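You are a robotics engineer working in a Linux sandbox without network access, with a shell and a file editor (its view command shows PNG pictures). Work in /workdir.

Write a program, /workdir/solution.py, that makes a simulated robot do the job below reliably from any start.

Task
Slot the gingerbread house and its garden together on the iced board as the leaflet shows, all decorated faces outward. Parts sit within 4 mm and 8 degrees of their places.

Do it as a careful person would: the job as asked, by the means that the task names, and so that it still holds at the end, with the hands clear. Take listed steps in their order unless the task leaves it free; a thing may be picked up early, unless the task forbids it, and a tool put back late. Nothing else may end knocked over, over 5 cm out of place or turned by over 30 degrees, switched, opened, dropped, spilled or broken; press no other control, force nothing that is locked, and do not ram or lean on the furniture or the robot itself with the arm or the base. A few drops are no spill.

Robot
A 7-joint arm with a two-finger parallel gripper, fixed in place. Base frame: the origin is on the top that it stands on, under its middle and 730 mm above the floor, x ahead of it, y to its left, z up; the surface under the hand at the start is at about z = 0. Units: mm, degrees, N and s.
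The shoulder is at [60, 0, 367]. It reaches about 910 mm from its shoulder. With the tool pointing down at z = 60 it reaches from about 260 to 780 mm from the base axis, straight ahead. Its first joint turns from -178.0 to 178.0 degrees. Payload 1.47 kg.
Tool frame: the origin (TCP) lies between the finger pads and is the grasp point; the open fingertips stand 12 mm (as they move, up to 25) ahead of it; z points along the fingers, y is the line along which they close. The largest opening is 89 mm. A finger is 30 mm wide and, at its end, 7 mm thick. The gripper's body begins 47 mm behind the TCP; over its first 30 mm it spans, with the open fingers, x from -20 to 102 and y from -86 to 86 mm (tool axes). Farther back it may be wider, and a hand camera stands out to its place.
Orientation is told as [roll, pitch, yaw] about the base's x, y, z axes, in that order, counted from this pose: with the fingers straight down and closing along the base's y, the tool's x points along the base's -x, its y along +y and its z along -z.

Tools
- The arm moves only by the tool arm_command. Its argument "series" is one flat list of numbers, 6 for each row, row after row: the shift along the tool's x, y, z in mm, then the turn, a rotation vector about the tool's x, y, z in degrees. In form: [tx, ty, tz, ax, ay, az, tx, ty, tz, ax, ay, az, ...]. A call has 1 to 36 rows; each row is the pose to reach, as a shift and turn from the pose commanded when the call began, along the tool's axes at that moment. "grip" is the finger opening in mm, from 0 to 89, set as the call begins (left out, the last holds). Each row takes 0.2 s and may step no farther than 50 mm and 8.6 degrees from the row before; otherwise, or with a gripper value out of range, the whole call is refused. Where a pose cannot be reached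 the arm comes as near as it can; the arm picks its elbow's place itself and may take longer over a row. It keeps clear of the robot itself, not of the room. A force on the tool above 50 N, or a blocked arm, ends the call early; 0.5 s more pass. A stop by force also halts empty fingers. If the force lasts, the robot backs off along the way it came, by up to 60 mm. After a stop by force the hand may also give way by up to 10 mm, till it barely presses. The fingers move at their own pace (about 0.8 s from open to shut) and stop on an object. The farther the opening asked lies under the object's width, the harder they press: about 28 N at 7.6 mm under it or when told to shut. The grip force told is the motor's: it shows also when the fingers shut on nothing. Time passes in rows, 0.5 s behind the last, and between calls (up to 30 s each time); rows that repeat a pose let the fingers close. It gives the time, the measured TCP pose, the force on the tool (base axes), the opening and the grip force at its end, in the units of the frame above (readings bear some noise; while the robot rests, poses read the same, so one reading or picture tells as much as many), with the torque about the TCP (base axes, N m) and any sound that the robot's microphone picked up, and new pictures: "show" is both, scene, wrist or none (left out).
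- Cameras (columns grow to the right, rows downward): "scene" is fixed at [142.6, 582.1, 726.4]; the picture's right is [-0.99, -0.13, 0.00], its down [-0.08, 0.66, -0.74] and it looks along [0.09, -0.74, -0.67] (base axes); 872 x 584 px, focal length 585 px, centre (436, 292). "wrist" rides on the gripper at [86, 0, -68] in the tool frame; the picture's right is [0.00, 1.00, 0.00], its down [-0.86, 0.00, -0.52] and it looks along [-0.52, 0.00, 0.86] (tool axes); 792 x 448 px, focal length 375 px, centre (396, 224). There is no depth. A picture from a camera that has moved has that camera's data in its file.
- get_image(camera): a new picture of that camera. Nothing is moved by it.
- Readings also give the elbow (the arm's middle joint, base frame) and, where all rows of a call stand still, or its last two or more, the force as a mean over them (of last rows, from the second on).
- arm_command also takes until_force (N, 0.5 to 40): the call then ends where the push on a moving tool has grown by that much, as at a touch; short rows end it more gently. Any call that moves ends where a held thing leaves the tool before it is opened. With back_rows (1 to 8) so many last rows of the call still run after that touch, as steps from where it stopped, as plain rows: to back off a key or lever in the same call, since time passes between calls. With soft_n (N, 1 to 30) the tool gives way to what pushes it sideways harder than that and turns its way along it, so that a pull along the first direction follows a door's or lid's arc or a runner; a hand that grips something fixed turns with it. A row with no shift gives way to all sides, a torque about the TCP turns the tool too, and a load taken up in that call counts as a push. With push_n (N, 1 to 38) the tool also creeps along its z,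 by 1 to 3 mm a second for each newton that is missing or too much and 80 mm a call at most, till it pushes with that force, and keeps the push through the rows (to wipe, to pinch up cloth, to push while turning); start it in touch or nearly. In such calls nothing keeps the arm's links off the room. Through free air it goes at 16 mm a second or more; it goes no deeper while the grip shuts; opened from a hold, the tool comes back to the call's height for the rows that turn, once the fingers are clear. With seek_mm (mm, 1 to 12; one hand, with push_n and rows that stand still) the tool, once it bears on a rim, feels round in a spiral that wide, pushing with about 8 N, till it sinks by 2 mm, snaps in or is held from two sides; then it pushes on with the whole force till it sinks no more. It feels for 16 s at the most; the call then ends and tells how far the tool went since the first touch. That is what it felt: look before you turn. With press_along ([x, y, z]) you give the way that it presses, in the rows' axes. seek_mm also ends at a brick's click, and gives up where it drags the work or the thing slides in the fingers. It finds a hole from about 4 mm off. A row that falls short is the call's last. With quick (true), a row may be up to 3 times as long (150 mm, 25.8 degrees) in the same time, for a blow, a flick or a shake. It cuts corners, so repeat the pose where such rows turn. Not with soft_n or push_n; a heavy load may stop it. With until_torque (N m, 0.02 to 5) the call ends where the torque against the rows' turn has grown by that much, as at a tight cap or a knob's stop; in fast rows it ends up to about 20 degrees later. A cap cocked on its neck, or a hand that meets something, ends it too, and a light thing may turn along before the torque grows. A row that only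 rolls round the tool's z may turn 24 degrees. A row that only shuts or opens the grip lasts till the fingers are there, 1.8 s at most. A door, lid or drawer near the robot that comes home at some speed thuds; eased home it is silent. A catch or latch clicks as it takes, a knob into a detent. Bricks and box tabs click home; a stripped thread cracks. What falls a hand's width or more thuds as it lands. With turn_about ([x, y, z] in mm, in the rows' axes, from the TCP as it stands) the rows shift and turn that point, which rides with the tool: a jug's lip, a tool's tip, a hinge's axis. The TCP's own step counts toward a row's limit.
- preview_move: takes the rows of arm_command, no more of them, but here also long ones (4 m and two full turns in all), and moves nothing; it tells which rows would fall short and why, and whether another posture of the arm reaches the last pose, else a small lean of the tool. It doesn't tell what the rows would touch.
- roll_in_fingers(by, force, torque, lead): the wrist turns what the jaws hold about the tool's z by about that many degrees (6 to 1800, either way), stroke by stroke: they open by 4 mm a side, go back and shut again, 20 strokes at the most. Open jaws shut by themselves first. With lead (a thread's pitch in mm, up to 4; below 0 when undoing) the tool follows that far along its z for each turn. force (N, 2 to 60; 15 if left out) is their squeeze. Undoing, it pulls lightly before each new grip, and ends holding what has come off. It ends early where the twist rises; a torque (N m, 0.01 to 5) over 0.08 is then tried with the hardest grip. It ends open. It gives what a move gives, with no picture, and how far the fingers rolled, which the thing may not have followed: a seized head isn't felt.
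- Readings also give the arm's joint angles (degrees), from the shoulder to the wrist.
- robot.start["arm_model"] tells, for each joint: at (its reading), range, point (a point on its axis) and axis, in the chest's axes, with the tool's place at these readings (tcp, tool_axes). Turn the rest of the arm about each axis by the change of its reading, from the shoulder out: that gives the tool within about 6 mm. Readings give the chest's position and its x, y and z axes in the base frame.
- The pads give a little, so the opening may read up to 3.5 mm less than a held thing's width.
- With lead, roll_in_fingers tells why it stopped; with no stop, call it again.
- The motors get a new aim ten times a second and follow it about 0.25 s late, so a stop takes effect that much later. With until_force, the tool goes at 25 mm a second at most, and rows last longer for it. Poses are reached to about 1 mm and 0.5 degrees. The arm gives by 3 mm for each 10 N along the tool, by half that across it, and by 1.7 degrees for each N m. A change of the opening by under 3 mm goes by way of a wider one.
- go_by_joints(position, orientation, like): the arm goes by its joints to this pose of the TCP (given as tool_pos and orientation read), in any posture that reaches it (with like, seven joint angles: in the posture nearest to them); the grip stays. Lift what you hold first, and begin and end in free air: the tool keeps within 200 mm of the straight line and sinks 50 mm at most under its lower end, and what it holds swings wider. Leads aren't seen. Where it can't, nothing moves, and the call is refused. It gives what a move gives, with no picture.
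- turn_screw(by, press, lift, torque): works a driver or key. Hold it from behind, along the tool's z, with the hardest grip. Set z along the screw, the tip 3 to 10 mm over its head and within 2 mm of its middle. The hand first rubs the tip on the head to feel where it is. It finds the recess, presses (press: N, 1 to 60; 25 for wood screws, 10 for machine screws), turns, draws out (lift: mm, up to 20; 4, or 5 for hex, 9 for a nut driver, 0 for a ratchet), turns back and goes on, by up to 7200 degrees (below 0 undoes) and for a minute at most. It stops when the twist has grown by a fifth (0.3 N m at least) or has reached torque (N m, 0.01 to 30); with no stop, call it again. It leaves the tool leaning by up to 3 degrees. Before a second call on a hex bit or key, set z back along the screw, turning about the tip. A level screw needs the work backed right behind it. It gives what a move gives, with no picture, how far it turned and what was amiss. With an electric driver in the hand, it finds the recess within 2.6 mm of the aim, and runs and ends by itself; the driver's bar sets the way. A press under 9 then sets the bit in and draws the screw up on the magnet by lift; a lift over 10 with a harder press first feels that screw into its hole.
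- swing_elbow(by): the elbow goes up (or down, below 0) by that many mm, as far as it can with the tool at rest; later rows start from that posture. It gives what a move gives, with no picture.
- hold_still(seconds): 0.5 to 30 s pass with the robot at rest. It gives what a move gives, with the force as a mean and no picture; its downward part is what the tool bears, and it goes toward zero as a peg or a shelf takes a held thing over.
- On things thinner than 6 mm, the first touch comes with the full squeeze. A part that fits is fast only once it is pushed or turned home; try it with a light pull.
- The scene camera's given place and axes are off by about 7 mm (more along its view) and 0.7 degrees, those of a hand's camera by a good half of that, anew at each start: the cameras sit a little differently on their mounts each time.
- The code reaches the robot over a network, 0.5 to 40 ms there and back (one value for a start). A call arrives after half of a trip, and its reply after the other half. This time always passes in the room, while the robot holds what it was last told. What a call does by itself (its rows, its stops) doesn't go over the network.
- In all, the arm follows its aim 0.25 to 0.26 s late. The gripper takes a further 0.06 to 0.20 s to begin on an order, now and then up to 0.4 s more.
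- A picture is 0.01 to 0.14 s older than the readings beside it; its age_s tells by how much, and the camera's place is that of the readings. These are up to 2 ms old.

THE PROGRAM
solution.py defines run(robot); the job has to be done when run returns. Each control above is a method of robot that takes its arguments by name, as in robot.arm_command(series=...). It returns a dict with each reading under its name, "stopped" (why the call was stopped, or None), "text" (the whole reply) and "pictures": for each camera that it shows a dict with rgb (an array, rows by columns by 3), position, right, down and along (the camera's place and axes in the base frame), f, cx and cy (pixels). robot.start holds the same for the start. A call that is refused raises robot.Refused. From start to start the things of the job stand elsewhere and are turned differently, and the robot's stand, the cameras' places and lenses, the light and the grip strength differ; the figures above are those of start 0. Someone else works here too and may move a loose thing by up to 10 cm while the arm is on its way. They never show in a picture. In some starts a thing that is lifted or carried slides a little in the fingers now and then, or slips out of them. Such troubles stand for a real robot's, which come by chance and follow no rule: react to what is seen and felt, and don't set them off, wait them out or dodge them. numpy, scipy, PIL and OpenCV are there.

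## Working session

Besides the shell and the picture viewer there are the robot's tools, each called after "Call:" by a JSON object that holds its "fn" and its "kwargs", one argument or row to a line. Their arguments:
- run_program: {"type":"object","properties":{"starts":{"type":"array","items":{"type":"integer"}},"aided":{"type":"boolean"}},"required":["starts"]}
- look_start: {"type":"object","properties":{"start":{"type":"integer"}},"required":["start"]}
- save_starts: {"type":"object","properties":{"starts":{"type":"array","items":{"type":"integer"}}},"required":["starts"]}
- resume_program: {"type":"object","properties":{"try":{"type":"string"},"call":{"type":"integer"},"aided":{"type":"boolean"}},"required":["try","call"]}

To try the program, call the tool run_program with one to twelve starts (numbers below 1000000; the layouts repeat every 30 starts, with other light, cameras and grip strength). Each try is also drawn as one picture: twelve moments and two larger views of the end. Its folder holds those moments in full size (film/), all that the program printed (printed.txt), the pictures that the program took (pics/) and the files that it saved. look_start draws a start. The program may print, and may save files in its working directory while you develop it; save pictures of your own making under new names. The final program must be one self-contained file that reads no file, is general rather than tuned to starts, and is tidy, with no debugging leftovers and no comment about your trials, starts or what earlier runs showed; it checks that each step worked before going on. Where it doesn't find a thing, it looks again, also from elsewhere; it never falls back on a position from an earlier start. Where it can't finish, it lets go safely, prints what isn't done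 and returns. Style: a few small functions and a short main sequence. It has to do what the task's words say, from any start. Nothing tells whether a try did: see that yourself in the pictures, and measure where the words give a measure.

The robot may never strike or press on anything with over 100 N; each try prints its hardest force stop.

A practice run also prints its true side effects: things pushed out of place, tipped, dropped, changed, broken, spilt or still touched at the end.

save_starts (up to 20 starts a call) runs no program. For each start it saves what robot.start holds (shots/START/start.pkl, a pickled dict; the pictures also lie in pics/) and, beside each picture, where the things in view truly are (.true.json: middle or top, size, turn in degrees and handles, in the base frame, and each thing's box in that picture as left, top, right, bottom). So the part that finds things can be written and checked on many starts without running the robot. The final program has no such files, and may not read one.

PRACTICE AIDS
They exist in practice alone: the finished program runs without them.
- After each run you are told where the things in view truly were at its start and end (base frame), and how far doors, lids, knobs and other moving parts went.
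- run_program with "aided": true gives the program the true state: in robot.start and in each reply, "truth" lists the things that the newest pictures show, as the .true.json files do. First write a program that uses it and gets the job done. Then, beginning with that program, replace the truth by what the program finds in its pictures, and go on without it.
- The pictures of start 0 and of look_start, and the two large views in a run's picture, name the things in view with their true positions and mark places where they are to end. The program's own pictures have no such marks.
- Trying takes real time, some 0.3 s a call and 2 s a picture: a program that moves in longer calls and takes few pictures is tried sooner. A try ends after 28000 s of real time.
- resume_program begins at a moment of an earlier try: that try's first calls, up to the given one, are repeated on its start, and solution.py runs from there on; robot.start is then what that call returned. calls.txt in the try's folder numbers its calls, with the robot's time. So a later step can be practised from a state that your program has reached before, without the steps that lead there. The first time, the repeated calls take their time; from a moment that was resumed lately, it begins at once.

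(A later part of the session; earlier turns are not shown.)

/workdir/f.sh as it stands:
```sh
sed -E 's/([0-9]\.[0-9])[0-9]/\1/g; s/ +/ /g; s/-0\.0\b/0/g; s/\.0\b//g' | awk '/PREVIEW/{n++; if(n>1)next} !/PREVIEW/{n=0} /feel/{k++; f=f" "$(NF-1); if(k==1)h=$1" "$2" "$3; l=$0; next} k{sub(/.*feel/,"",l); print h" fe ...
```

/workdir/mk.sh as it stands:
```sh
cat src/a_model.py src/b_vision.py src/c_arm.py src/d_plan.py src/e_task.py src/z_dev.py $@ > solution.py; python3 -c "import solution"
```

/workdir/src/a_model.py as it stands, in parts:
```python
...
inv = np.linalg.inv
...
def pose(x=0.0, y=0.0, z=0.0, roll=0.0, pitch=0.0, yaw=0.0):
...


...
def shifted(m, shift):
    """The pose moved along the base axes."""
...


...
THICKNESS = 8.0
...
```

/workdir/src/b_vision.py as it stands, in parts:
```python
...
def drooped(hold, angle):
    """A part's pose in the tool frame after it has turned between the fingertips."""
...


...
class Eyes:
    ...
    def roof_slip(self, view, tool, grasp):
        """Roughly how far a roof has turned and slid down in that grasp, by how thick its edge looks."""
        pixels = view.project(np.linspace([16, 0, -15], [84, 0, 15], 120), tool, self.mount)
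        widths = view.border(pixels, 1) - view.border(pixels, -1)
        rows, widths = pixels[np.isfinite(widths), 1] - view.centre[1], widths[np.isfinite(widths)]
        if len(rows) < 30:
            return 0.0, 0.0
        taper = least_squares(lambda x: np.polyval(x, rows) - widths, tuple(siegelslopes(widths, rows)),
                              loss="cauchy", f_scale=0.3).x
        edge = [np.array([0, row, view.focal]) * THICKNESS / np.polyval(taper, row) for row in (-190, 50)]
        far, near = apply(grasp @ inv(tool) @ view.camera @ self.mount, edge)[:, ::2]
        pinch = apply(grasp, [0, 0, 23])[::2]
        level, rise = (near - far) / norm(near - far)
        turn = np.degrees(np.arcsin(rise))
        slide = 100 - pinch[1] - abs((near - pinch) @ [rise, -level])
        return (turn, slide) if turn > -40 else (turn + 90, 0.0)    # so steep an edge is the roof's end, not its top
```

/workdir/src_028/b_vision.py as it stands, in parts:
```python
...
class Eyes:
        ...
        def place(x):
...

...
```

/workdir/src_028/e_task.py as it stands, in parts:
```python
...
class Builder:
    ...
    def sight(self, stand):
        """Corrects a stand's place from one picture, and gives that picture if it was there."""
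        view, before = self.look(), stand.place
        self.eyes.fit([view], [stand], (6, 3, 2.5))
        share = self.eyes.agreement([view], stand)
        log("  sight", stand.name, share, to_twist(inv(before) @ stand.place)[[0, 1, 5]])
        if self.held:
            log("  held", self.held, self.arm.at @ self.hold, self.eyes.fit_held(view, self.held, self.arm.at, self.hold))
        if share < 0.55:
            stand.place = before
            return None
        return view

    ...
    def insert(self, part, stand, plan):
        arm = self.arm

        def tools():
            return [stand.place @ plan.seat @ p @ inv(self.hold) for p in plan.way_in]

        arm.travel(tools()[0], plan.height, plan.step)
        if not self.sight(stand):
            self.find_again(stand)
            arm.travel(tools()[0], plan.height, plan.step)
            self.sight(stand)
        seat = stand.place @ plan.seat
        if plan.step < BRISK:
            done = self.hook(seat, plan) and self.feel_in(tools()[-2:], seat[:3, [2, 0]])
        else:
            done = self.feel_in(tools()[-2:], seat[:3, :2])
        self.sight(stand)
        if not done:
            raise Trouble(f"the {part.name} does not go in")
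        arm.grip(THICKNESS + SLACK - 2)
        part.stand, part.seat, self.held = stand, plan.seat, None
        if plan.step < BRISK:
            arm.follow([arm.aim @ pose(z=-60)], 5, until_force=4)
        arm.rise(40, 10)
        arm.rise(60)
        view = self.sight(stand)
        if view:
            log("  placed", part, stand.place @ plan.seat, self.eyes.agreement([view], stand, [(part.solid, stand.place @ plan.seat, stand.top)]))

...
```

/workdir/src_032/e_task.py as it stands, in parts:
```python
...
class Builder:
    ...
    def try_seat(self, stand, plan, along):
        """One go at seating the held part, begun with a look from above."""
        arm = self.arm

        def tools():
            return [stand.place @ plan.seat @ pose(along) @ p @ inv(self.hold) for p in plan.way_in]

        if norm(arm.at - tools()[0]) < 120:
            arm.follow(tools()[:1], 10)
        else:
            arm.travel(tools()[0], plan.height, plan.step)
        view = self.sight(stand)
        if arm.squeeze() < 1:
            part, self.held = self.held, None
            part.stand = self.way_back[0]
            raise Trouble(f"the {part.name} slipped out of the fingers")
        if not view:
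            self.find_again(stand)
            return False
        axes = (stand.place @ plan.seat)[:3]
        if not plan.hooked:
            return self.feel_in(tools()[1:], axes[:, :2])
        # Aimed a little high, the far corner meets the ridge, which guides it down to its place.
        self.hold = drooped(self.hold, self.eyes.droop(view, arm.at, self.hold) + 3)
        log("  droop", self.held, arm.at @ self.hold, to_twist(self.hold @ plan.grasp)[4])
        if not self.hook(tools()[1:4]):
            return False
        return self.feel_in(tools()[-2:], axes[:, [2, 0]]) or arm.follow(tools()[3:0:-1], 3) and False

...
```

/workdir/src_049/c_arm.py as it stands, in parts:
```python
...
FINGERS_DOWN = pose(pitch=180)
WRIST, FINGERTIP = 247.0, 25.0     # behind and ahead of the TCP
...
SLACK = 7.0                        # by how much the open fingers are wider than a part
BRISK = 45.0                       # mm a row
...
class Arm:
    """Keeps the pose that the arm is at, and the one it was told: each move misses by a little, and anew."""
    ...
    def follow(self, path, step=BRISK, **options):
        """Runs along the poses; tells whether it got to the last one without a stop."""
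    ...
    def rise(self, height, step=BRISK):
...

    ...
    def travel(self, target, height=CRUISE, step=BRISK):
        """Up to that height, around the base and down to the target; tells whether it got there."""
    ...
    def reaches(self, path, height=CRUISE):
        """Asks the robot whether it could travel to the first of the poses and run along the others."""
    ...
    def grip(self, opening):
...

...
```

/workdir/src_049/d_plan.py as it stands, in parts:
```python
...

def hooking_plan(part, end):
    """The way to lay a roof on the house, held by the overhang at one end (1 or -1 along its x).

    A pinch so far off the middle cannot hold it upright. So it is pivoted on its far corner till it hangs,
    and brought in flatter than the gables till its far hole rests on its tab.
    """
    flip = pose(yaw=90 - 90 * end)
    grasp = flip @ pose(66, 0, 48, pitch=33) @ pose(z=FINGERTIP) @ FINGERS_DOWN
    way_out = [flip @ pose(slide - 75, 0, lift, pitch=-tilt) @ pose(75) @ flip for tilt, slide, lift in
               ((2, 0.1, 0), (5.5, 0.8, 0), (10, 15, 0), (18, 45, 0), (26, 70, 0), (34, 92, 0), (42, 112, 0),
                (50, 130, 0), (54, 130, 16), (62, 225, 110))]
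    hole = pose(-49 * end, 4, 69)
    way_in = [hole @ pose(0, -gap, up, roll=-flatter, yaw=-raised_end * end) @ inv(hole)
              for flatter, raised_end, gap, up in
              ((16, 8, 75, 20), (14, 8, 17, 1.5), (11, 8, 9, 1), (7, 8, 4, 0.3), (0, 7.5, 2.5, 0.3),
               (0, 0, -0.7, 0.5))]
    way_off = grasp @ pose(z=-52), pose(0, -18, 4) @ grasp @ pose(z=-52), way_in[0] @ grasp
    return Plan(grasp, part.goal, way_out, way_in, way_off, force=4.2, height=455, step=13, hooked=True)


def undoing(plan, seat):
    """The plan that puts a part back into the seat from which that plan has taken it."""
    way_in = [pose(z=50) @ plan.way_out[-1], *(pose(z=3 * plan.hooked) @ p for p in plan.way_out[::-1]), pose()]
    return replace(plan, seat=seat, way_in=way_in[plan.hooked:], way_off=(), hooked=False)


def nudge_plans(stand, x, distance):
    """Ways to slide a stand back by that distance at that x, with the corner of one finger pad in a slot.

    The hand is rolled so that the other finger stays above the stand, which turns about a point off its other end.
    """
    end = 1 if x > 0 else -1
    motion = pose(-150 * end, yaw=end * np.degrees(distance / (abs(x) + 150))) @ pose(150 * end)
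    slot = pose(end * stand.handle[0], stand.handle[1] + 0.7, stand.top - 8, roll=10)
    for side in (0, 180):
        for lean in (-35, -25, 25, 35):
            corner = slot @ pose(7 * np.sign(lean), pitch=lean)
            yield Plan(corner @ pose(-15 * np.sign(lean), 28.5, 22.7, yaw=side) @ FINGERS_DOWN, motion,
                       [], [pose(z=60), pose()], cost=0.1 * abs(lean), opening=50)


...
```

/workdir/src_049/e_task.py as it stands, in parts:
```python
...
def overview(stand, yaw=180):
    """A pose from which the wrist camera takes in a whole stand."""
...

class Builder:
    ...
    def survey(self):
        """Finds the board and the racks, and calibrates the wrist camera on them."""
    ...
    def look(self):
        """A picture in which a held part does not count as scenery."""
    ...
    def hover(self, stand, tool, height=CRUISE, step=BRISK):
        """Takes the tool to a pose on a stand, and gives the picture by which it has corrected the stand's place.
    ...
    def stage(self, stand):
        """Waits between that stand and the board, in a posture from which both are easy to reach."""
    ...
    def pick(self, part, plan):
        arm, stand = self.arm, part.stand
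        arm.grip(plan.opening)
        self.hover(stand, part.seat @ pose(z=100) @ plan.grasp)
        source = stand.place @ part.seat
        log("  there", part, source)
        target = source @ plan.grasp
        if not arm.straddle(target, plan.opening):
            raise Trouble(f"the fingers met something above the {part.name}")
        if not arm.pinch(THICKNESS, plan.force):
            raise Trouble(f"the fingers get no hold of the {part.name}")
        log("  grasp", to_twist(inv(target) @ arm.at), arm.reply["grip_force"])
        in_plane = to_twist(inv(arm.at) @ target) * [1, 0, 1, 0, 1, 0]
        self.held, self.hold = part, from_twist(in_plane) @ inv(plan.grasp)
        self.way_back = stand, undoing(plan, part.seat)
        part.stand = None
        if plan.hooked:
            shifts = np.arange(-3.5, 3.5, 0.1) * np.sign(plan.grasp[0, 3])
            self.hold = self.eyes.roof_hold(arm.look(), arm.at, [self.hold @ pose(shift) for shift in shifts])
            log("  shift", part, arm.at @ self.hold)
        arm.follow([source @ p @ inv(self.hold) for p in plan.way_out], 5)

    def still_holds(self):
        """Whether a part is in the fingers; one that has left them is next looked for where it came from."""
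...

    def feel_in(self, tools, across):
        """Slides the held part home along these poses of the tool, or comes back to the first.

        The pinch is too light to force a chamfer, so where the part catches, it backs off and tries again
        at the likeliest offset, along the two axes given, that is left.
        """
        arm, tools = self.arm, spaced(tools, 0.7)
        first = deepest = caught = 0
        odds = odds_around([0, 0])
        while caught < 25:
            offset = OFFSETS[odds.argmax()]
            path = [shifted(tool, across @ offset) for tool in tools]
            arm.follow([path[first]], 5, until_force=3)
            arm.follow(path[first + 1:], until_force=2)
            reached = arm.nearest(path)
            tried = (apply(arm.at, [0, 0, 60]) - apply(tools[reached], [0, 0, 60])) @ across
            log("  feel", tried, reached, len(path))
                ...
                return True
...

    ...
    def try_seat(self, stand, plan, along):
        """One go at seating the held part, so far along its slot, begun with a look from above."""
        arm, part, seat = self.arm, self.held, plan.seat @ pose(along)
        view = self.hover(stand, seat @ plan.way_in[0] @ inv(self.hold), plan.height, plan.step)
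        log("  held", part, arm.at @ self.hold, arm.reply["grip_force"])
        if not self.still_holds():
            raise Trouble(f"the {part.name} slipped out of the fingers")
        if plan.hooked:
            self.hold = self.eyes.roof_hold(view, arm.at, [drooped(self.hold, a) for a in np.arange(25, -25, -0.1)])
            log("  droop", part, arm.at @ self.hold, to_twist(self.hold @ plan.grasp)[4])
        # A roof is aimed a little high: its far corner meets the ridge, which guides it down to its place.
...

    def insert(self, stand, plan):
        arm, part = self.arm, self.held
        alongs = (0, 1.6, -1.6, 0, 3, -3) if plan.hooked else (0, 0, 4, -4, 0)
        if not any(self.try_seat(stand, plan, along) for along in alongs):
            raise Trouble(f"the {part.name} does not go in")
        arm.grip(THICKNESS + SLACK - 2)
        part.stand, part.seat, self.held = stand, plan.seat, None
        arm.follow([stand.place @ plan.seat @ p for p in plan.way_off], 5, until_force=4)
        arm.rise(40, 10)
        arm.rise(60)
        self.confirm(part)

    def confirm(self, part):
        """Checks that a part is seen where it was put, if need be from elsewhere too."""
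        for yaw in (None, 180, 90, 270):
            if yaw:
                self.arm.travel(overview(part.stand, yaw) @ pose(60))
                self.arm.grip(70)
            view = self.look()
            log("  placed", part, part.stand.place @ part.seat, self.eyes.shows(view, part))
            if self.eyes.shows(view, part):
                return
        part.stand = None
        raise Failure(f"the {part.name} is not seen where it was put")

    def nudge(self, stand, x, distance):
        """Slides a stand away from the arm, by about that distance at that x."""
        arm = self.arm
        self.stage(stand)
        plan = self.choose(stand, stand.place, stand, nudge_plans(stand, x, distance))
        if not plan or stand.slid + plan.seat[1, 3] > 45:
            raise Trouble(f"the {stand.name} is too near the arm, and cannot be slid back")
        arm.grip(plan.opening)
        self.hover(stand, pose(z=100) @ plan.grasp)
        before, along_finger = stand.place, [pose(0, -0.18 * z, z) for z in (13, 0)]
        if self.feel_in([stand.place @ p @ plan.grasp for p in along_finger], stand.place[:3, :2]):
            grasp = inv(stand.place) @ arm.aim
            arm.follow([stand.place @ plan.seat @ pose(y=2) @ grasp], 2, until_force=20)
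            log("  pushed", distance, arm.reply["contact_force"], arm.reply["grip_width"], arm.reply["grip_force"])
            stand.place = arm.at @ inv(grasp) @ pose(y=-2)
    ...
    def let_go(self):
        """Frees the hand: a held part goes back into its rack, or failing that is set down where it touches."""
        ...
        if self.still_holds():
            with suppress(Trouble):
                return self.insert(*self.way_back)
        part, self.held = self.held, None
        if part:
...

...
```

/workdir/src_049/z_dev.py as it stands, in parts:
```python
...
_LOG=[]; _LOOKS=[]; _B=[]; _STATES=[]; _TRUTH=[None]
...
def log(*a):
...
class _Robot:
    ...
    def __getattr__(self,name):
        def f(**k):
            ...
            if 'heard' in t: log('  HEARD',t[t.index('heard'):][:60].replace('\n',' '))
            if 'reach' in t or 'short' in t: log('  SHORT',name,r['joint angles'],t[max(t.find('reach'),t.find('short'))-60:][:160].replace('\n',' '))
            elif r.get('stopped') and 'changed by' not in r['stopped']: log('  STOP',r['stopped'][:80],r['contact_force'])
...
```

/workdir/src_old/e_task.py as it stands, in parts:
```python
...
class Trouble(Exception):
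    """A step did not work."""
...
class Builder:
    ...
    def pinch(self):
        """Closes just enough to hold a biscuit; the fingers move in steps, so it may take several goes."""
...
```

```bash
cd /workdir && python3 - <<'E'
s=open('src/b_vision.py').read()
s=s.replace("return (turn, slide) if turn > -40 else (turn + 90, 0.0)    # so steep an edge is the roof's end, not its top",
"return (turn, slide) if slide < 38 else (turn + 90, 0.0)    # an edge so near is the roof's end, not its top")
open('src/b_vision.py','w').write(s)

s=open('src/d_plan.py').read()
s=s.replace('''def hooking_plan(part, end):''','''def tilted(end, tilt, slide, lift=0.0):
    """A roof's pose against its seat with that end raised, and the far corner slid toward that end and lifted."""
    return pose(end * (slide - 75), 0, lift, pitch=-end * tilt) @ pose(end * 75)


def hooking_plan(part, end):''')
a=s.index('    flip = pose(yaw=90 - 90 * end)'); b=s.index('    hole = pose(')
s=s[:a]+'''    grasp = pose(yaw=90 - 90 * end) @ pose(66, 0, 48, pitch=33) @ pose(z=FINGERTIP) @ FINGERS_DOWN
    way_out = [tilted(end, *stage) for stage in ((2, 0.1), (5.5, 0.8), (10, 15), (18, 45), (26, 70), (34, 92),
                                                 (42, 112), (50, 130), (54, 130, 16), (62, 225, 110))]
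'''+s[b:]
a=s.index('def undoing'); b=s.index('def nudge_plans')
s=s[:a]+'''def undoing(plan, seat):
    """The plan that puts a part back into the seat from which that plan has taken it."""
    return replace(plan, seat=seat, way_in=[pose(z=66), pose(z=16), pose()], way_off=())


'''+s[b:]
open('src/d_plan.py','w').write(s)

s=open('src/e_task.py').read()
s=s.replace('''        arm.follow([source @ p @ inv(self.hold) for p in plan.way_out], 5)
''','''        arm.follow([source @ p @ inv(self.hold) for p in plan.way_out], 5)
        self.check_hold(plan, plan.hooked and arm.look())
''')
s=s.replace('''    def feel_in(self''','''    def check_hold(self, plan, view):
        """Makes sure that the part is still in the fingers, and by the view that a roof has not slid far."""
        name = self.held.name
        if not self.still_holds():
            raise Trouble(f"the {name} has slipped out of the fingers")
        if plan.hooked:
            turn, slide = self.eyes.roof_slip(view, self.arm.at, plan.grasp)
            log("  slip", turn, slide)
            if abs(turn) > 30 or abs(slide) > 18:
                raise Trouble(f"the {name} has slid in the fingers")

    def feel_in(self''')
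s=s.replace('''        if not self.still_holds():
            raise Trouble(f"the {part.name} slipped out of the fingers")
''','''        self.check_hold(plan, view)
''')
s=s.replace('''        arm, part, seat = self.arm, self.held, plan.seat @ pose(along)''','''        arm, seat = self.arm, plan.seat @ pose(along)''')
s=s.replace('log("  held", part,','log("  held", self.held,').replace('log("  droop", part,','log("  droop", self.held,')
a=s.index('    def insert(self'); b=s.index('    def confirm(self')
s=s[:a]+'''    def insert(self, stand, plan):
        alongs = (0, 1.6, -1.6, 0, 3, -3) if plan.hooked else (0, 0, 4, -4, 0)
        if not any(self.try_seat(stand, plan, along) for along in alongs):
            raise Trouble(f"the {self.held.name} does not go in")
        self.release(stand, plan)

    def stand_back(self, rack, plan):
        """Stands a hanging roof back in its slot. It may have slid, so its lowest corner feels the way."""
        arm, end = self.arm, np.sign(plan.grasp[0, 3])
        view = self.hover(rack, plan.seat @ plan.way_out[-1] @ plan.grasp, plan.height, plan.step)
        turn, slide = self.eyes.roof_slip(view, arm.at, plan.grasp)
        seat, grasp = rack.place @ plan.seat, pose(z=slide) @ plan.grasp
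        above, aside = seat @ tilted(end, 54, 70, 40) @ inv(drooped(inv(grasp), turn)), 12 * seat[:3, 1]
        arm.follow([above, shifted(above, aside)], 5)
        arm.follow([shifted(arm.aim, [0, 0, -50])], 1, until_force=2)
        on_rim = shifted(above, [0, 0, arm.at[2, 3] - above[2, 3]])
        log("  rim", turn, slide, arm.at[2, 3] - above[2, 3] + 28)
        arm.rise(6)
        if not self.feel_in([shifted(on_rim, [0, 0, z]) for z in (5, -10)], seat[:3, :2] * [0, 1]):
            raise Trouble(f"the {self.held.name} does not go back into its slot")
        arm.follow([seat @ tilted(end, *stage) @ grasp for stage in ((34, 84), (17, 90), (12, 40))], 5)
        arm.follow([seat @ tilted(end, 8, -20) @ grasp], 1.5, until_force=2.5)
        short = (inv(seat) @ arm.at @ inv(grasp) - tilted(end, 8, 1.7))[0, 3]
        log("  end", short * end, arm.reply["contact_force"])
        arm.follow([seat @ pose(short) @ tilted(end, 3, -1) @ grasp], 1.5, until_force=3)
        log("  down", arm.reply["stopped"], arm.reply["contact_force"])
        self.release(rack, plan)

    def release(self, stand, plan):
        """Lets go of the seated part and takes the hand away."""
        arm, part = self.arm, self.held
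        arm.grip(THICKNESS + SLACK - 2)
        part.stand, part.seat, self.held = stand, plan.seat, None
        arm.follow([stand.place @ plan.seat @ p for p in plan.way_off], 5, until_force=4)
        arm.rise(40, 10)
        arm.rise(60)
        self.confirm(part)

'''+s[b:]
s=s.replace('''            with suppress(Trouble):
                return self.insert(*self.way_back)
''','''            rack, plan = self.way_back
            with suppress(Trouble):
                return self.stand_back(rack, plan) if plan.hooked else self.insert(rack, plan)
''')
s=s.replace("seat[:3, :2] * [0, 1]","seat[:3, :2]")
open('src/e_task.py','w').write(s)
E
cat > src/x_back.py <<'E'

_follow=Arm.follow; _FAULT=[None]
def _fo(self,path,step=BRISK,**k):
    b=_B[0]; f=_FAULT[0]
    if f and b.held and len(path)==10:
        _FAULT[0]=None; rack,plan=b.way_back; end=np.sign(plan.grasp[0,3]); src=rack.place@plan.seat
        if f[0]=='slid':
            self.grip(12); _follow(self,[src@tilted(end,f[1],f[1]*.9)@plan.grasp],5); self.pinch(THICKNESS,4.2)
            return _follow(self,path[3:],step)
        if f[0]=='droop':
            _follow(self,path[:6],step)
            _follow(self,[path[5]@inv(drooped(np.eye(4),a)) for a in np.linspace(0,f[1],12)],5)
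            _follow(self,[p@inv(drooped(np.eye(4),f[1])) for p in path[6:9]],step)
            return _follow(self,path[9:],step)
    return _follow(self,path,step,**k)
Arm.follow=_fo
def _run(robot):
    b=Builder(robot); b.survey(); roof=b.parts[6]; rack=roof.stand
    for f in [None,('slid',11),('droop',40),('slid',5),('droop',20)]:
        log('FAULT',str(f)); b.stage(rack)
        for end in (1,-1):
            plan=hooking_plan(roof,end)
            if b.arm.reaches([rack.place@roof.seat@p@plan.grasp for p in (pose(z=100),pose(),*plan.way_out)]): break
        _FAULT[0]=f
        try: b.pick(roof,plan)
        except Trouble as t: log('TROUBLE',str(t))
        try: b.let_go()
        except Failure as t: log('FAILURE',str(t)); return
        b.arm.travel(overview(rack)); b.look(); log('  result',roof,rack.place@roof.seat)
E
sh mk.sh src/x_back.py
```

```text
(no output)
```

Call:
{"fn": "run_program", "kwargs": {
  "starts": [0,4],
  "aided": true
}}

```text
start 0: the program ran to its end; ended at 673 s after 500 calls; force stops 0; side effects: none; picture: runs/050_start0/film.png
truly, at the start (base frame, mm): iced board middle [292.0, -118.0, 10.0], turned -94.0 degrees; ridge biscuit middle [357.0, -483.0, 36.0], turned -110.0 degrees; door gable middle [327.0, 212.0, 63.0], turned -86.0 degrees; window gable middle [366.0, 214.0, 63.0], turned -86.0 degrees; chimney biscuit middle [192.0, -513.0, 36.0], turned -110.0 degrees; gingerbread man middle [296.0, -371.0, 44.0], turned -110.0 degrees; snowman biscuit middle [267.0, -450.0, 45.0], turned -110.0 degrees; wall biscuit middle [171.0, 201.0, 43.0], turned -86.0 degrees; roof biscuit middle [249.0, 206.0, 56.0], turned -86.0 degrees; forked tree biscuit middle [237.0, -530.0, 47.0], turned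 -110.0 degrees; pointed tree biscuit middle [341.0, -387.0, 51.0], turned -110.0 degrees; fence biscuit middle [251.0, -354.0, 30.0], turned -110.0 degrees; wall biscuit middle [210.0, 204.0, 43.0], turned -86.0 degrees; roof biscuit middle [288.0, 209.0, 56.0], turned -86.0 degrees; forked tree biscuit middle [282.0, -547.0, 47.0], turned -110.0 degrees; pointed tree biscuit middle [312.0, -467.0, 51.0], turned -110.0 degrees
truly, at the end (base frame, mm): iced board middle [292.0, -118.0, 10.0], turned -94.0 degrees; ridge biscuit middle [357.0, -483.0, 36.0], turned -110.0 degrees; door gable middle [327.0, 211.0, 63.0], turned -86.0 degrees; window gable middle [366.0, 214.0, 63.0], turned -86.0 degrees; chimney biscuit middle [192.0, -513.0, 36.0], turned -110.0 degrees; gingerbread man middle [296.0, -371.0, 44.0], turned -110.0 degrees; snowman biscuit middle [267.0, -450.0, 45.0], turned -110.0 degrees; wall biscuit middle [171.0, 201.0, 43.0], turned -86.0 degrees; roof biscuit middle [250.0, 205.0, 56.0], turned -86.0 degrees; forked tree biscuit middle [237.0, -530.0, 47.0], turned -110.0 degrees; pointed tree biscuit middle [341.0, -387.0, 51.0], turned -110.0 degrees; fence biscuit middle [251.0, -354.0, 30.0], turned -110.0 degrees; wall biscuit middle [210.0, 203.0, 43.0], turned -86.0 degrees; roof biscuit middle [288.0, 209.0, 56.0], turned -86.0 degrees; forked tree biscuit middle [282.0, -547.0, 47.0], turned -110.0 degrees; pointed tree biscuit middle [312.0, -467.0, 51.0], turned -110.0 degrees
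cpu 9 clock 673.4 last:  673.4 c499 #40   result true[2.0 0.5 0.0] yaw -0 tilt 0

start 4: the program ran to its end; ended at 342 s after 292 calls; force stops 0; side effects: none; picture: runs/050_start4/film.png
truly, at the start (base frame, mm): iced board middle [248.0, 240.0, 10.0], turned -88.0 degrees; ridge biscuit middle [386.0, -117.0, 36.0], turned -104.0 degrees; door gable middle [328.0, 560.0, 63.0], turned -90.0 degrees; window gable middle [367.0, 560.0, 63.0], turned -90.0 degrees; chimney biscuit middle [225.0, -163.0, 36.0], turned -104.0 degrees; gingerbread man middle [314.0, -11.0, 44.0], turned -104.0 degrees; snowman biscuit middle [293.0, -93.0, 45.0], turned -104.0 degrees; wall biscuit middle [172.0, 560.0, 43.0], turned -90.0 degrees; roof biscuit middle [250.0, 560.0, 56.0], turned -90.0 degrees; forked tree biscuit middle [272.0, -175.0, 47.0], turned -104.0 degrees; pointed tree biscuit middle [361.0, -22.0, 51.0], turned -104.0 degrees; fence biscuit middle [268.0, 1.0, 30.0], turned -104.0 degrees; wall biscuit middle [211.0, 560.0, 43.0], turned -90.0 degrees; roof biscuit middle [289.0, 560.0, 56.0], turned -90.0 degrees; forked tree biscuit middle [318.0, -187.0, 47.0], turned -104.0 degrees; pointed tree biscuit middle [340.0, -105.0, 51.0], turned -104.0 degrees
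truly, at the end (base frame, mm): iced board middle [248.0, 240.0, 10.0], turned -88.0 degrees; ridge biscuit middle [386.0, -117.0, 36.0], turned -104.0 degrees; door gable middle [327.0, 561.0, 63.0], turned -90.0 degrees; window gable middle [366.0, 561.0, 63.0], turned -90.0 degrees; chimney biscuit middle [225.0, -163.0, 36.0], turned -104.0 degrees; gingerbread man middle [314.0, -11.0, 44.0], turned -104.0 degrees; snowman biscuit middle [293.0, -93.0, 45.0], turned -104.0 degrees; wall biscuit middle [171.0, 561.0, 43.0], turned -90.0 degrees; roof biscuit middle [271.0, 457.0, 62.0], turned -88.0 degrees; forked tree biscuit middle [272.0, -175.0, 47.0], turned -104.0 degrees; pointed tree biscuit middle [361.0, -22.0, 51.0], turned -104.0 degrees; fence biscuit middle [268.0, 1.0, 30.0], turned -104.0 degrees; wall biscuit middle [210.0, 561.0, 43.0], turned -90.0 degrees; roof biscuit middle [296.0, 561.0, 56.0], turned -90.0 degrees; forked tree biscuit middle [318.0, -187.0, 47.0], turned -104.0 degrees; fence biscuit middle [247.0, -81.0, 30.0], turned -104.0 degrees
cpu 8 clock 342.3 last:  342.3 c291 #21 FAILURE the left roof has had to be set down
```

```bash
cd /workdir && for s in 0 4; do grep -vE 'pinch|high|sight| leg |there' runs/050_start$s/log.txt | sh f.sh 170; done
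```

```text
 49.1 c40 #9 survey [0.3 -0.4 4.3 0.2 -0.5 -0.1] [0.9 0.8 0.9]
 49.1 c40 #9 FAULT None
 100.6 c84 #11 grasp [-0.3 0.4 0 -0.1 -0.1 0] 4.3
 102 c85 #12 shift true[0.3 0.2 0] yaw 0 tilt 0
 114.7 c89 #13 slip 1.5 -0.1
 131.6 c94 #14 rim 1.5 -0.1 -0.7
138.3 c97 #14 feel x1: 22 last [-0.1 -0.3] 22 23
 151.5 c99 #14 end -0.4 [-0.5 -0.6 0]
 154.4 c100 #14 down None [-0.4 -1.9 0.5]
 158.4 c104 #15 placed true[-2.2 0 0] yaw 0 tilt 0 True
 167.7 c111 #16 result true[-2.2 0 0] yaw 0 tilt 0
 167.7 c111 #16 FAULT ('slid', 11)
 221 c163 #18 grasp [-0.5 0.1 -0.2 0 0.1 0] 4.3
 222.4 c164 #19 shift true[0.2 -0.1 0] yaw 0 tilt 0
 292.9 c228 #20 slip -20 33.4
 292.9 c228 #20 TROUBLE the left roof has slid in the fingers
 311.6 c234 #21 rim -19.8 33.4 -0.8
318.4 c237 #21 feel x1: 21 last [0.6 0] 21 23
 332.6 c240 #21 end -2.7 [0.6 -0.1 0.4]
 334.3 c241 #21 down stopped in row 6: the force on the tool changed by as much as was asked; the commanded pose now lies on the row's line, as far along as the tool got 
 338.1 c245 #22 placed true[-1.5 1 0] yaw 0 tilt 0 True
 347.4 c252 #23 result true[-1.5 1 0] yaw 0 tilt 0
 347.4 c252 #23 FAULT ('droop', 40)
 360 c265 #25 SHORT arm_command [-10.4 -34.4 22.9 177 63 53.3 -132.7] arm can: row 1 (row 1: the arm would meet the robot's body; short by 27 mm and 0 degrees) joints all
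 360.8 c266 #25 SHORT arm_command [-10.4 -34.4 22.9 177.1 63 53.3 -132.7] arm can: row 1 (row 1: the arm would meet the robot's body; short by 5 mm and 0 degrees) joints 
 363.3 c269 #25 SHORT arm_command [-10.4 -36.9 22.3 177.3 61.5 55 -131.1] arm can: row 2 (row 2: the arm would meet the robot's body; short by 6 mm and 0 degrees) joints 
 365.3 c271 #25 SHORT arm_command [-10.4 -36.9 22.3 177.3 61.5 55 -131.1] arm can: row 1 (row 1: the arm would meet the robot's body; short by 4 mm and 0 degrees) joints 
 366 c271 #25 TROUBLE the fingers met something above the left roof
 378.1 c281 #26 result true[-1.5 0.8 0] yaw 0 tilt 0
 378.1 c281 #26 FAULT ('slid', 5)
 419.5 c321 #28 grasp [-0.4 -0.8 -0.1 0.2 0.2 -0.1] 4.4
 420.9 c322 #29 shift true[-0.4 -0.4 0] yaw -0 tilt 0
 472.1 c368 #30 slip -10.5 15.5
 489.6 c373 #31 rim -10.3 16 -0.5
496.3 c376 #31 feel x1: 21 last [-0.6 -0.6] 21 23
 510.8 c379 #31 end -3.2 [-1 1.7 -0.1]
 513.2 c380 #31 down stopped in row 10: the force on the tool changed by as much as was asked; the commanded pose now lies on the row's line, as far along as the tool got
 517.2 c384 #32 placed true[2 -0.6 0] yaw -0 tilt 0 True
 527.7 c392 #33 result true[2 -0.6 0] yaw -0 tilt 0
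 527.7 c392 #33 FAULT ('droop', 20)
 603.8 c469 #35 grasp [-0.1 0.5 0.1 -0.1 0.1 0] 5.2
 605.2 c470 #36 shift true[-0.2 0.2 0.1] yaw -0 tilt 0
 621.3 c476 #37 slip 16.3 0.7
 637.5 c481 #38 rim 16.4 0.7 1.1
644.2 c484 #38 feel x1: 21 last [0.7 0] 21 23
 657.6 c486 #38 end -2.8 [-0.7 0.4 -0.8]
 659.1 c487 #38 down stopped in row 5: the force on the tool changed by as much as was asked; the commanded pose now lies on the row's line, as far along as the tool got 
 662.9 c491 #39 placed true[2 0.5 0] yaw -0 tilt 0 True
 673.4 c499 #40 result true[2 0.5 0] yaw -0 tilt 0
 51.7 c42 #9 survey [-2.3 1.3 7.2 0 0.1 -0.1] [0.9 0.9 0.9]
 51.7 c42 #9 FAULT None
 114.8 c102 #11 grasp [-0.2 -0.2 0.2 0 0.1 0.1] 4.3
 116.2 c103 #12 shift true[0.9 -0.1 0] yaw 0 tilt 0
 128.9 c107 #13 slip -0.5 1.3
 146 c112 #14 rim -0.4 1.3 -0.5
152.9 c115 #14 feel x1: 22 last [0 -0.4] 22 23
 166.1 c117 #14 end -1.3 [-0.1 0.8 0.5]
 168.4 c118 #14 down stopped in row 9: the force on the tool changed by as much as was asked; the commanded pose now lies on the row's line, as far along as the tool got 
 172.6 c122 #15 placed true[-0.9 -0.1 0] yaw -0 tilt 0 True
 176.6 c126 #16 result true[-0.9 -0.1 0] yaw -0 tilt 0
 176.6 c126 #16 FAULT ('slid', 11)
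 219.3 c170 #18 grasp [0 -0.2 0.6 0 0.1 0] 4.3
 220.7 c171 #19 shift true[1.8 0.2 0] yaw 0 tilt 0
 261.7 c205 #20 slip -19 32.1
 261.7 c205 #20 TROUBLE the left roof has slid in the fingers
 264.5 c209 #21 SHORT arm_command [81 67.7 -23 29 7.3 120.2 -23.1] s far as the arm can: row 28 (row 28: the arm is stretched; short by 7 mm and 0 degrees) joints allow a
 281.9 c211 #21 rim -18.7 32.2 -9.5
 282.7 c213 #21 SHORT arm_command [77.7 76.3 -15.9 18.9 3.3 121.2 -20.5] as far as the arm can: row 2 (row 2: the arm is stretched; short by 4 mm and 0 degrees) joints al
 284.3 c214 #21 SHORT arm_command [77.6 76.3 -15.9 18.9 3.3 121.2 -20.5] as far as the arm can: row 1 (row 1: the arm is stretched; short by 34 mm and 2 degrees) joints a
285 c214 #21 feel x1: 0 last [32.2 -1.1] 0 23
 285 c215 #21 SHORT arm_command [77.6 76.3 -15.9 18.9 3.3 121.2 -20.5] as far as the arm can: row 1 (row 1: the arm is stretched; short by 35 mm and 2 degrees) joints all
 285.8 c216 #21 SHORT arm_command [77.6 76.3 -15.9 18.9 3.3 121.2 -20.5] as far as the arm can: row 1 (row 1: the arm is stretched; short by 5 mm and 0 degrees) joints al
 286.4 c217 #21 SHORT arm_command [77.6 76.3 -15.9 18.9 3.3 121.2 -20.5] as far as the arm can: row 1 (row 1: the arm is stretched; short by 34 mm and 2 degrees) joints a
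287.2 c217 #21 feel x1: 0 last [32.2 -1.1] 0 23
 287.2 c218 #21 SHORT arm_command [77.6 76.3 -15.9 18.9 3.3 121.2 -20.5] as far as the arm can: row 1 (row 1: the arm is stretched; short by 34 mm and 2 degrees) joints a
 287.9 c219 #21 SHORT arm_command [77.9 75.8 -15.9 19.9 3.2 120.7 -20.4] as far as the arm can: row 1 (row 1: the arm is stretched; short by 5 mm and 0 degrees) joints al
 288.6 c220 #21 SHORT arm_command [77.9 75.8 -15.9 19.8 3.2 120.7 -20.4] as far as the arm can: row 1 (row 1: the arm is stretched; short by 34 mm and 2 degrees) joints a
289.3 c220 #21 feel x1: 0 last [31.9 -1.7] 0 23
 289.3 c221 #21 SHORT arm_command [77.9 75.8 -15.9 19.8 3.2 120.7 -20.4] as far as the arm can: row 1 (row 1: the arm is stretched; short by 34 mm and 2 degrees) joints a
 290 c222 #21 SHORT arm_command [77.9 75.8 -15.9 19.8 3.2 120.7 -20.4] as far as the arm can: row 1 (row 1: the arm is stretched; short by 5 mm and 0 degrees) joints allo
 290.7 c223 #21 SHORT arm_command [77.9 75.8 -15.9 19.8 3.2 120.7 -20.4] as far as the arm can: row 1 (row 1: the arm is stretched; short by 34 mm and 2 degrees) joints a
291.4 c223 #21 feel x1: 0 last [31.9 -1.7] 0 23
 291.4 c224 #21 SHORT arm_command [77.9 75.8 -15.9 19.8 3.2 120.7 -20.4] as far as the arm can: row 1 (row 1: the arm is stretched; short by 34 mm and 2 degrees) joints a
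 292.1 c225 #21 SHORT arm_command [77.9 75.8 -15.9 19.8 3.2 120.7 -20.4] as far as the arm can: row 1 (row 1: the arm is stretched; short by 5 mm and 0 degrees) joints al
 292.8 c226 #21 SHORT arm_command [77.9 76 -15.9 19.8 3.2 120.7 -20.3] as far as the arm can: row 1 (row 1: the arm is stretched; short by 33 mm and 2 degrees) joints all
293.5 c226 #21 feel x1: 0 last [31.9 -2.2] 0 23
 293.5 c227 #21 SHORT arm_command [78 75.9 -15.9 19.9 3.2 120.6 -20.3] as far as the arm can: row 1 (row 1: the arm is stretched; short by 34 mm and 2 degrees) joints all
 294.2 c228 #21 SHORT arm_command [77.8 76.6 -15.9 18.5 3.3 121.4 -20.2] as far as the arm can: row 1 (row 1: the arm is stretched; short by 5 mm and 0 degrees) joints al
 295.1 c229 #21 SHORT arm_command [77.8 76.6 -15.9 18.5 3.3 121.4 -20.2] as far as the arm can: row 1 (row 1: the arm is stretched; short by 34 mm and 2 degrees) joints a
295.8 c229 #21 feel x1: 0 last [31.8 -2.8] 0 23
 295.8 c230 #21 SHORT arm_command [77.8 76.6 -15.9 18.5 3.3 121.4 -20.2] as far as the arm can: row 1 (row 1: the arm is stretched; short by 34 mm and 2 degrees) joints a
 296.5 c231 #21 SHORT arm_command [77.8 76.6 -15.9 18.5 3.3 121.4 -20.2] as far as the arm can: row 1 (row 1: the arm is stretched; short by 5 mm and 0 degrees) joints al
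 297.4 c232 #21 SHORT arm_command [77.7 76.8 -15.8 18.2 3.3 121.4 -20.2] as far as the arm can: row 1 (row 1: the arm is stretched; short by 34 mm and 2 degrees) joints a
298.1 c232 #21 feel x1: 0 last [31.7 -2.8] 0 23
 298.1 c233 #21 SHORT arm_command [77.7 76.8 -15.8 18.2 3.3 121.4 -20.2] as far as the arm can: row 1 (row 1: the arm is stretched; short by 34 mm and 2 degrees) joints a
 298.8 c234 #21 SHORT arm_command [77.7 76.8 -15.8 18.2 3.3 121.4 -20.2] as far as the arm can: row 1 (row 1: the arm is stretched; short by 5 mm and 0 degrees) joints al
 299.5 c235 #21 SHORT arm_command [77.7 76.8 -15.8 18.2 3.3 121.4 -20.2] as far as the arm can: row 1 (row 1: the arm is stretched; short by 34 mm and 2 degrees) joints a
300.2 c235 #21 feel x1: 0 last [31.7 -2.7] 0 23
 300.2 c236 #21 SHORT arm_command [77.7 76.8 -15.8 18.2 3.3 121.4 -20.2] as far as the arm can: row 1 (row 1: the arm is stretched; short by 34 mm and 2 degrees) joints a
 300.9 c237 #21 SHORT arm_command [77.7 76.8 -15.8 18.2 3.3 121.4 -20.2] as far as the arm can: row 1 (row 1: the arm is stretched; short by 4 mm and 0 degrees) joints al
 301.6 c238 #21 SHORT arm_command [77.7 76.8 -15.8 18.2 3.3 121.4 -20.2] as far as the arm can: row 1 (row 1: the arm is stretched; short by 33 mm and 2 degrees) joints a
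302.3 c238 #21 feel x1: 0 last [31.7 -2.7] 0 23
 302.3 c239 #21 SHORT arm_command [77.7 76.8 -15.8 18.2 3.3 121.4 -20.2] as far as the arm can: row 1 (row 1: the arm is stretched; short by 34 mm and 2 degrees) joints a
 303 c240 #21 SHORT arm_command [77.7 76.8 -15.8 18.2 3.3 121.4 -20.2] as far as the arm can: row 1 (row 1: the arm is stretched; short by 5 mm and 0 degrees) joints allo
 303.7 c241 #21 SHORT arm_command [77.7 76.8 -15.8 18.2 3.3 121.4 -20.2] as far as the arm can: row 1 (row 1: the arm is stretched; short by 33 mm and 2 degrees) joints a
304.4 c241 #21 feel x1: 0 last [31.7 -2.7] 0 23
 304.4 c242 #21 SHORT arm_command [77.7 76.8 -15.8 18.2 3.3 121.4 -20.2] as far as the arm can: row 1 (row 1: the arm is stretched; short by 33 mm and 2 degrees) joints a
 305.1 c243 #21 SHORT arm_command [77.6 77.5 -15.8 17 3.3 121.9 -20.1] as far as the arm can: row 1 (row 1: the arm is stretched; short by 5 mm and 0 degrees) joints allo
 306 c244 #21 SHORT arm_command [77.6 77.5 -15.8 17 3.3 121.9 -20.1] as far as the arm can: row 1 (row 1: the arm is stretched; short by 34 mm and 2 degrees) joints allow
306.7 c244 #21 feel x1: 1 last [31.8 -3.6] 1 23
 306.7 c245 #21 SHORT arm_command [77.6 77.5 -15.8 17 3.3 121.9 -20.1] as far as the arm can: row 1 (row 1: the arm is stretched; short by 34 mm and 2 degrees) joints all
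 307.4 c246 #21 SHORT arm_command [77.6 77.5 -15.8 17 3.3 121.9 -20.1] as far as the arm can: row 1 (row 1: the arm is stretched; short by 5 mm and 0 degrees) joints allo
 308.1 c247 #21 SHORT arm_command [77.6 77.5 -15.8 17 3.3 121.9 -20.1] as far as the arm can: row 1 (row 1: the arm is stretched; short by 34 mm and 2 degrees) joints all
308.8 c247 #21 feel x1: 1 last [31.8 -3.6] 1 23
 308.8 c248 #21 SHORT arm_command [77.6 77.5 -15.8 17 3.3 121.9 -20.1] as far as the arm can: row 1 (row 1: the arm is stretched; short by 34 mm and 2 degrees) joints all
 309.5 c249 #21 SHORT arm_command [77.4 78.6 -15.8 15.2 3.4 122.7 -20] as far as the arm can: row 1 (row 1: the arm is stretched; short by 4 mm and 0 degrees) joints allo
 311 c250 #21 SHORT arm_command [78.5 75 -16.2 22.1 3.4 119.7 -20] as far as the arm can: row 1 (row 1: the arm is stretched; short by 35 mm and 2 degrees) joints allow a
311.8 c250 #21 feel x1: 2 last [32 -4.1] 2 23
 311.8 c251 #21 SHORT arm_command [78.5 75 -16.2 22.1 3.4 119.7 -20.1] as far as the arm can: row 1 (row 1: the arm is stretched; short by 33 mm and 2 degrees) joints all
 312.5 c252 #21 SHORT arm_command [78.2 76 -16.1 20.1 3.4 120.5 -20] as far as the arm can: row 1 (row 1: the arm is stretched; short by 4 mm and 0 degrees) joints allow 
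 313.2 c253 #21 SHORT arm_command [78.2 76 -16.1 20.1 3.4 120.5 -20] as far as the arm can: row 1 (row 1: the arm is stretched; short by 34 mm and 2 degrees) joints allow
314 c253 #21 feel x1: 2 last [31.9 -3.9] 2 23
 314 c254 #21 SHORT arm_command [78.2 76 -16.1 20.2 3.4 120.5 -20] as far as the arm can: row 1 (row 1: the arm is stretched; short by 34 mm and 2 degrees) joints allow a
 314.7 c255 #21 SHORT arm_command [78.2 76 -16.1 20.1 3.4 120.6 -20] as far as the arm can: row 1 (row 1: the arm is stretched; short by 5 mm and 0 degrees) joints allow 
 315.4 c256 #21 SHORT arm_command [78.2 76 -16.1 20.2 3.4 120.6 -20] as far as the arm can: row 1 (row 1: the arm is stretched; short by 34 mm and 2 degrees) joints allow
316.1 c256 #21 feel x1: 2 last [31.9 -3.9] 2 23
 316.1 c257 #21 SHORT arm_command [78.2 76 -16.1 20.2 3.4 120.6 -20] as far as the arm can: row 1 (row 1: the arm is stretched; short by 33 mm and 2 degrees) joints allow
 316.8 c258 #21 SHORT arm_command [78.2 76 -16.1 20.2 3.4 120.6 -20] as far as the arm can: row 1 (row 1: the arm is stretched; short by 5 mm and 0 degrees) joints allow 
 317.5 c259 #21 SHORT arm_command [78.2 76 -16.1 20.2 3.4 120.6 -20] as far as the arm can: row 1 (row 1: the arm is stretched; short by 34 mm and 2 degrees) joints allow
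318.2 c259 #21 feel x1: 2 last [31.9 -3.9] 2 23
 318.2 c260 #21 SHORT arm_command [78.2 76 -16.1 20.2 3.4 120.6 -20] as far as the arm can: row 1 (row 1: the arm is stretched; short by 34 mm and 2 degrees) joints allow
 318.9 c261 #21 SHORT arm_command [78.2 76 -16.1 20.2 3.4 120.6 -20] as far as the arm can: row 1 (row 1: the arm is stretched; short by 5 mm and 0 degrees) joints allow 
 319.6 c262 #21 SHORT arm_command [78.2 76 -16.1 20.2 3.4 120.6 -20] as far as the arm can: row 1 (row 1: the arm is stretched; short by 34 mm and 2 degrees) joints allow
320.3 c262 #21 feel x1: 2 last [31.9 -3.9] 2 23
 320.3 c263 #21 SHORT arm_command [78.2 76 -16.1 20.2 3.4 120.6 -20] as far as the arm can: row 1 (row 1: the arm is stretched; short by 34 mm and 2 degrees) joints allow
 321 c264 #21 SHORT arm_command [78.6 74.8 -15.9 22.4 3.2 119.7 -19.9] as far as the arm can: row 1 (row 1: the arm is stretched; short by 5 mm and 0 degrees) joints allo
 321.7 c265 #21 SHORT arm_command [78.6 74.9 -15.9 22.2 3.2 119.7 -19.9] as far as the arm can: row 1 (row 1: the arm is stretched; short by 34 mm and 2 degrees) joints a
322.4 c265 #21 feel x1: 3 last [32 -4.8] 3 23
 322.4 c266 #21 SHORT arm_command [78.6 74.9 -15.9 22.2 3.2 119.7 -19.9] as far as the arm can: row 1 (row 1: the arm is stretched; short by 34 mm and 2 degrees) joints a
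 323.1 c267 #21 SHORT arm_command [78.3 75.8 -15.9 20.6 3.2 120.3 -19.9] as far as the arm can: row 1 (row 1: the arm is stretched; short by 5 mm and 0 degrees) joints al
 323.8 c268 #21 SHORT arm_command [78.3 75.7 -15.9 20.7 3.2 120.3 -19.9] as far as the arm can: row 1 (row 1: the arm is stretched; short by 34 mm and 2 degrees) joints a
324.5 c268 #21 feel x1: 3 last [32 -4.8] 3 23
 324.5 c269 #21 SHORT arm_command [78.3 75.7 -15.9 20.7 3.2 120.4 -19.9] as far as the arm can: row 1 (row 1: the arm is stretched; short by 33 mm and 2 degrees) joints a
 325.2 c270 #21 SHORT arm_command [78.3 75.7 -15.9 20.7 3.2 120.4 -19.9] as far as the arm can: row 1 (row 1: the arm is stretched; short by 5 mm and 0 degrees) joints al
 325.9 c271 #21 SHORT arm_command [78.3 75.7 -15.9 20.7 3.2 120.4 -19.9] as far as the arm can: row 1 (row 1: the arm is stretched; short by 34 mm and 2 degrees) joints a
326.7 c271 #21 feel x1: 3 last [32 -4.8] 3 23
 326.7 c272 #21 SHORT arm_command [78.3 75.7 -15.9 20.7 3.2 120.4 -19.9] as far as the arm can: row 1 (row 1: the arm is stretched; short by 34 mm and 2 degrees) joints a
 327.4 c273 #21 SHORT arm_command [78.3 75.7 -15.9 20.7 3.2 120.4 -19.9] as far as the arm can: row 1 (row 1: the arm is stretched; short by 5 mm and 0 degrees) joints al
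 328.1 c274 #21 SHORT arm_command [78.3 75.7 -15.9 20.7 3.2 120.4 -19.9] as far as the arm can: row 1 (row 1: the arm is stretched; short by 33 mm and 2 degrees) joints a
328.8 c274 #21 feel x1: 3 last [32 -4.8] 3 23
 328.8 c275 #21 SHORT arm_command [78.3 75.7 -15.9 20.7 3.2 120.4 -19.9] as far as the arm can: row 1 (row 1: the arm is stretched; short by 34 mm and 2 degrees) joints a
 329.5 c276 #21 SHORT arm_command [78.7 74.8 -15.9 22.5 3.2 119.6 -19.8] as far as the arm can: row 1 (row 1: the arm is stretched; short by 5 mm and 0 degrees) joints al
 330.2 c277 #21 SHORT arm_command [78.7 74.8 -15.9 22.5 3.2 119.6 -19.8] as far as the arm can: row 1 (row 1: the arm is stretched; short by 34 mm and 2 degrees) joints a
330.9 c277 #21 feel x1: 3 last [32 -5.9] 3 23
 330.9 c278 #21 SHORT arm_command [78.7 74.8 -15.9 22.5 3.2 119.6 -19.8] as far as the arm can: row 1 (row 1: the arm is stretched; short by 34 mm and 2 degrees) joints a
 331.6 c279 #21 SHORT arm_command [78.3 76 -15.8 20.1 3.2 120.6 -19.7] as far as the arm can: row 1 (row 1: the arm is stretched; short by 5 mm and 0 degrees) joints allo
 332.3 c280 #21 SHORT arm_command [78.3 76 -15.8 20.2 3.2 120.6 -19.7] as far as the arm can: row 1 (row 1: the arm is stretched; short by 34 mm and 2 degrees) joints all
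333 c280 #21 feel x1: 3 last [31.9 -6] 3 23
 333 c281 #21 SHORT arm_command [78.3 76 -15.8 20.2 3.2 120.6 -19.7] as far as the arm can: row 1 (row 1: the arm is stretched; short by 34 mm and 2 degrees) joints allow
 333.7 c282 #21 SHORT arm_command [78.7 75 -15.9 22.2 3.2 119.6 -20.2] as far as the arm can: row 1 (row 1: the arm is stretched; short by 4 mm and 0 degrees) joints allo
 334.4 c283 #21 SHORT arm_command [78.7 75 -15.9 22.1 3.1 119.6 -20.2] as far as the arm can: row 1 (row 1: the arm is stretched; short by 34 mm and 2 degrees) joints all
335.1 c283 #21 feel x1: 3 last [31.2 -5.6] 3 23
 335.1 c284 #21 SHORT arm_command [78.7 75 -15.9 22.1 3.1 119.6 -20.2] as far as the arm can: row 1 (row 1: the arm is stretched; short by 33 mm and 2 degrees) joints all
 335.9 c285 #21 SHORT arm_command [78.7 75 -15.9 22.1 3.1 119.6 -20.2] as far as the arm can: row 1 (row 1: the arm is stretched; short by 5 mm and 0 degrees) joints allo
 336.6 c286 #21 SHORT arm_command [78.7 75 -15.9 22.1 3.1 119.6 -20.1] as far as the arm can: row 1 (row 1: the arm is stretched; short by 33 mm and 2 degrees) joints all
337.3 c286 #21 feel x1: 3 last [31.2 -5.5] 3 23
 337.3 c287 #21 SHORT arm_command [78.7 75 -15.9 22.1 3.1 119.6 -20.1] as far as the arm can: row 1 (row 1: the arm is stretched; short by 33 mm and 2 degrees) joints all
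 338 c288 #21 SHORT arm_command [78.7 75 -15.9 22.1 3.1 119.6 -20.1] as far as the arm can: row 1 (row 1: the arm is stretched; short by 34 mm and 2 degrees) joints allow
 341.2 c291 #21 SHORT arm_command [78.5 72.8 -14 23.6 1.2 120 -20] as far as the arm can: row 3 (row 3: the arm is stretched; short by 10 mm and 0 degrees) joints allow a
 342.3 c291 #21 FAILURE the left roof has had to be set down
```

```bash
cd /workdir && python3 - <<'E'
s=open('src/e_task.py').read()
s=s.replace('''        above, aside = seat @ tilted(end, 54, 70, 40) @ inv(drooped(inv(grasp), turn)), 12 * seat[:3, 1]
        arm.follow([above, shifted(above, aside)], 5)
        arm.follow([shifted(arm.aim, [0, 0, -50])], 1, until_force=2)
''','''        above = seat @ tilted(end, 52 - slide / 2.5, 90, 30) @ inv(drooped(inv(grasp), turn))
        arm.follow([above, shifted(above, 12 * seat[:3, 1])], 5)
        arm.follow([shifted(arm.aim, [0, 0, -35])], 1, until_force=2)
''').replace("above[2, 3] + 28","above[2, 3] + 18").replace("((34, 84), (17, 90), (12, 40))","((32, 98), (17, 100), (12, 45))")
s=s.replace("52 - slide / 2.5, 90","max(52 - slide / 2.5, 35 + turn), 90")
open('src/e_task.py','w').write(s)
s=open('src/z_dev.py').read()
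s=s.replace("if 'reach' in t or 'short' in t: log(","if ('reach' in t or 'short' in t) and sum('SHORT' in l for l in _LOG[-12:])<2: log(")
open('src/z_dev.py','w').write(s)
s=open('src/x_back.py').read()
s=s.replace("[None,('slid',11),('droop',40),('slid',5),('droop',20)]","[('slid',11),('droop',40),('droop',28),None]")
open('src/x_back.py','w').write(s)
E
sh mk.sh src/x_back.py
```

```text
(no output)
```

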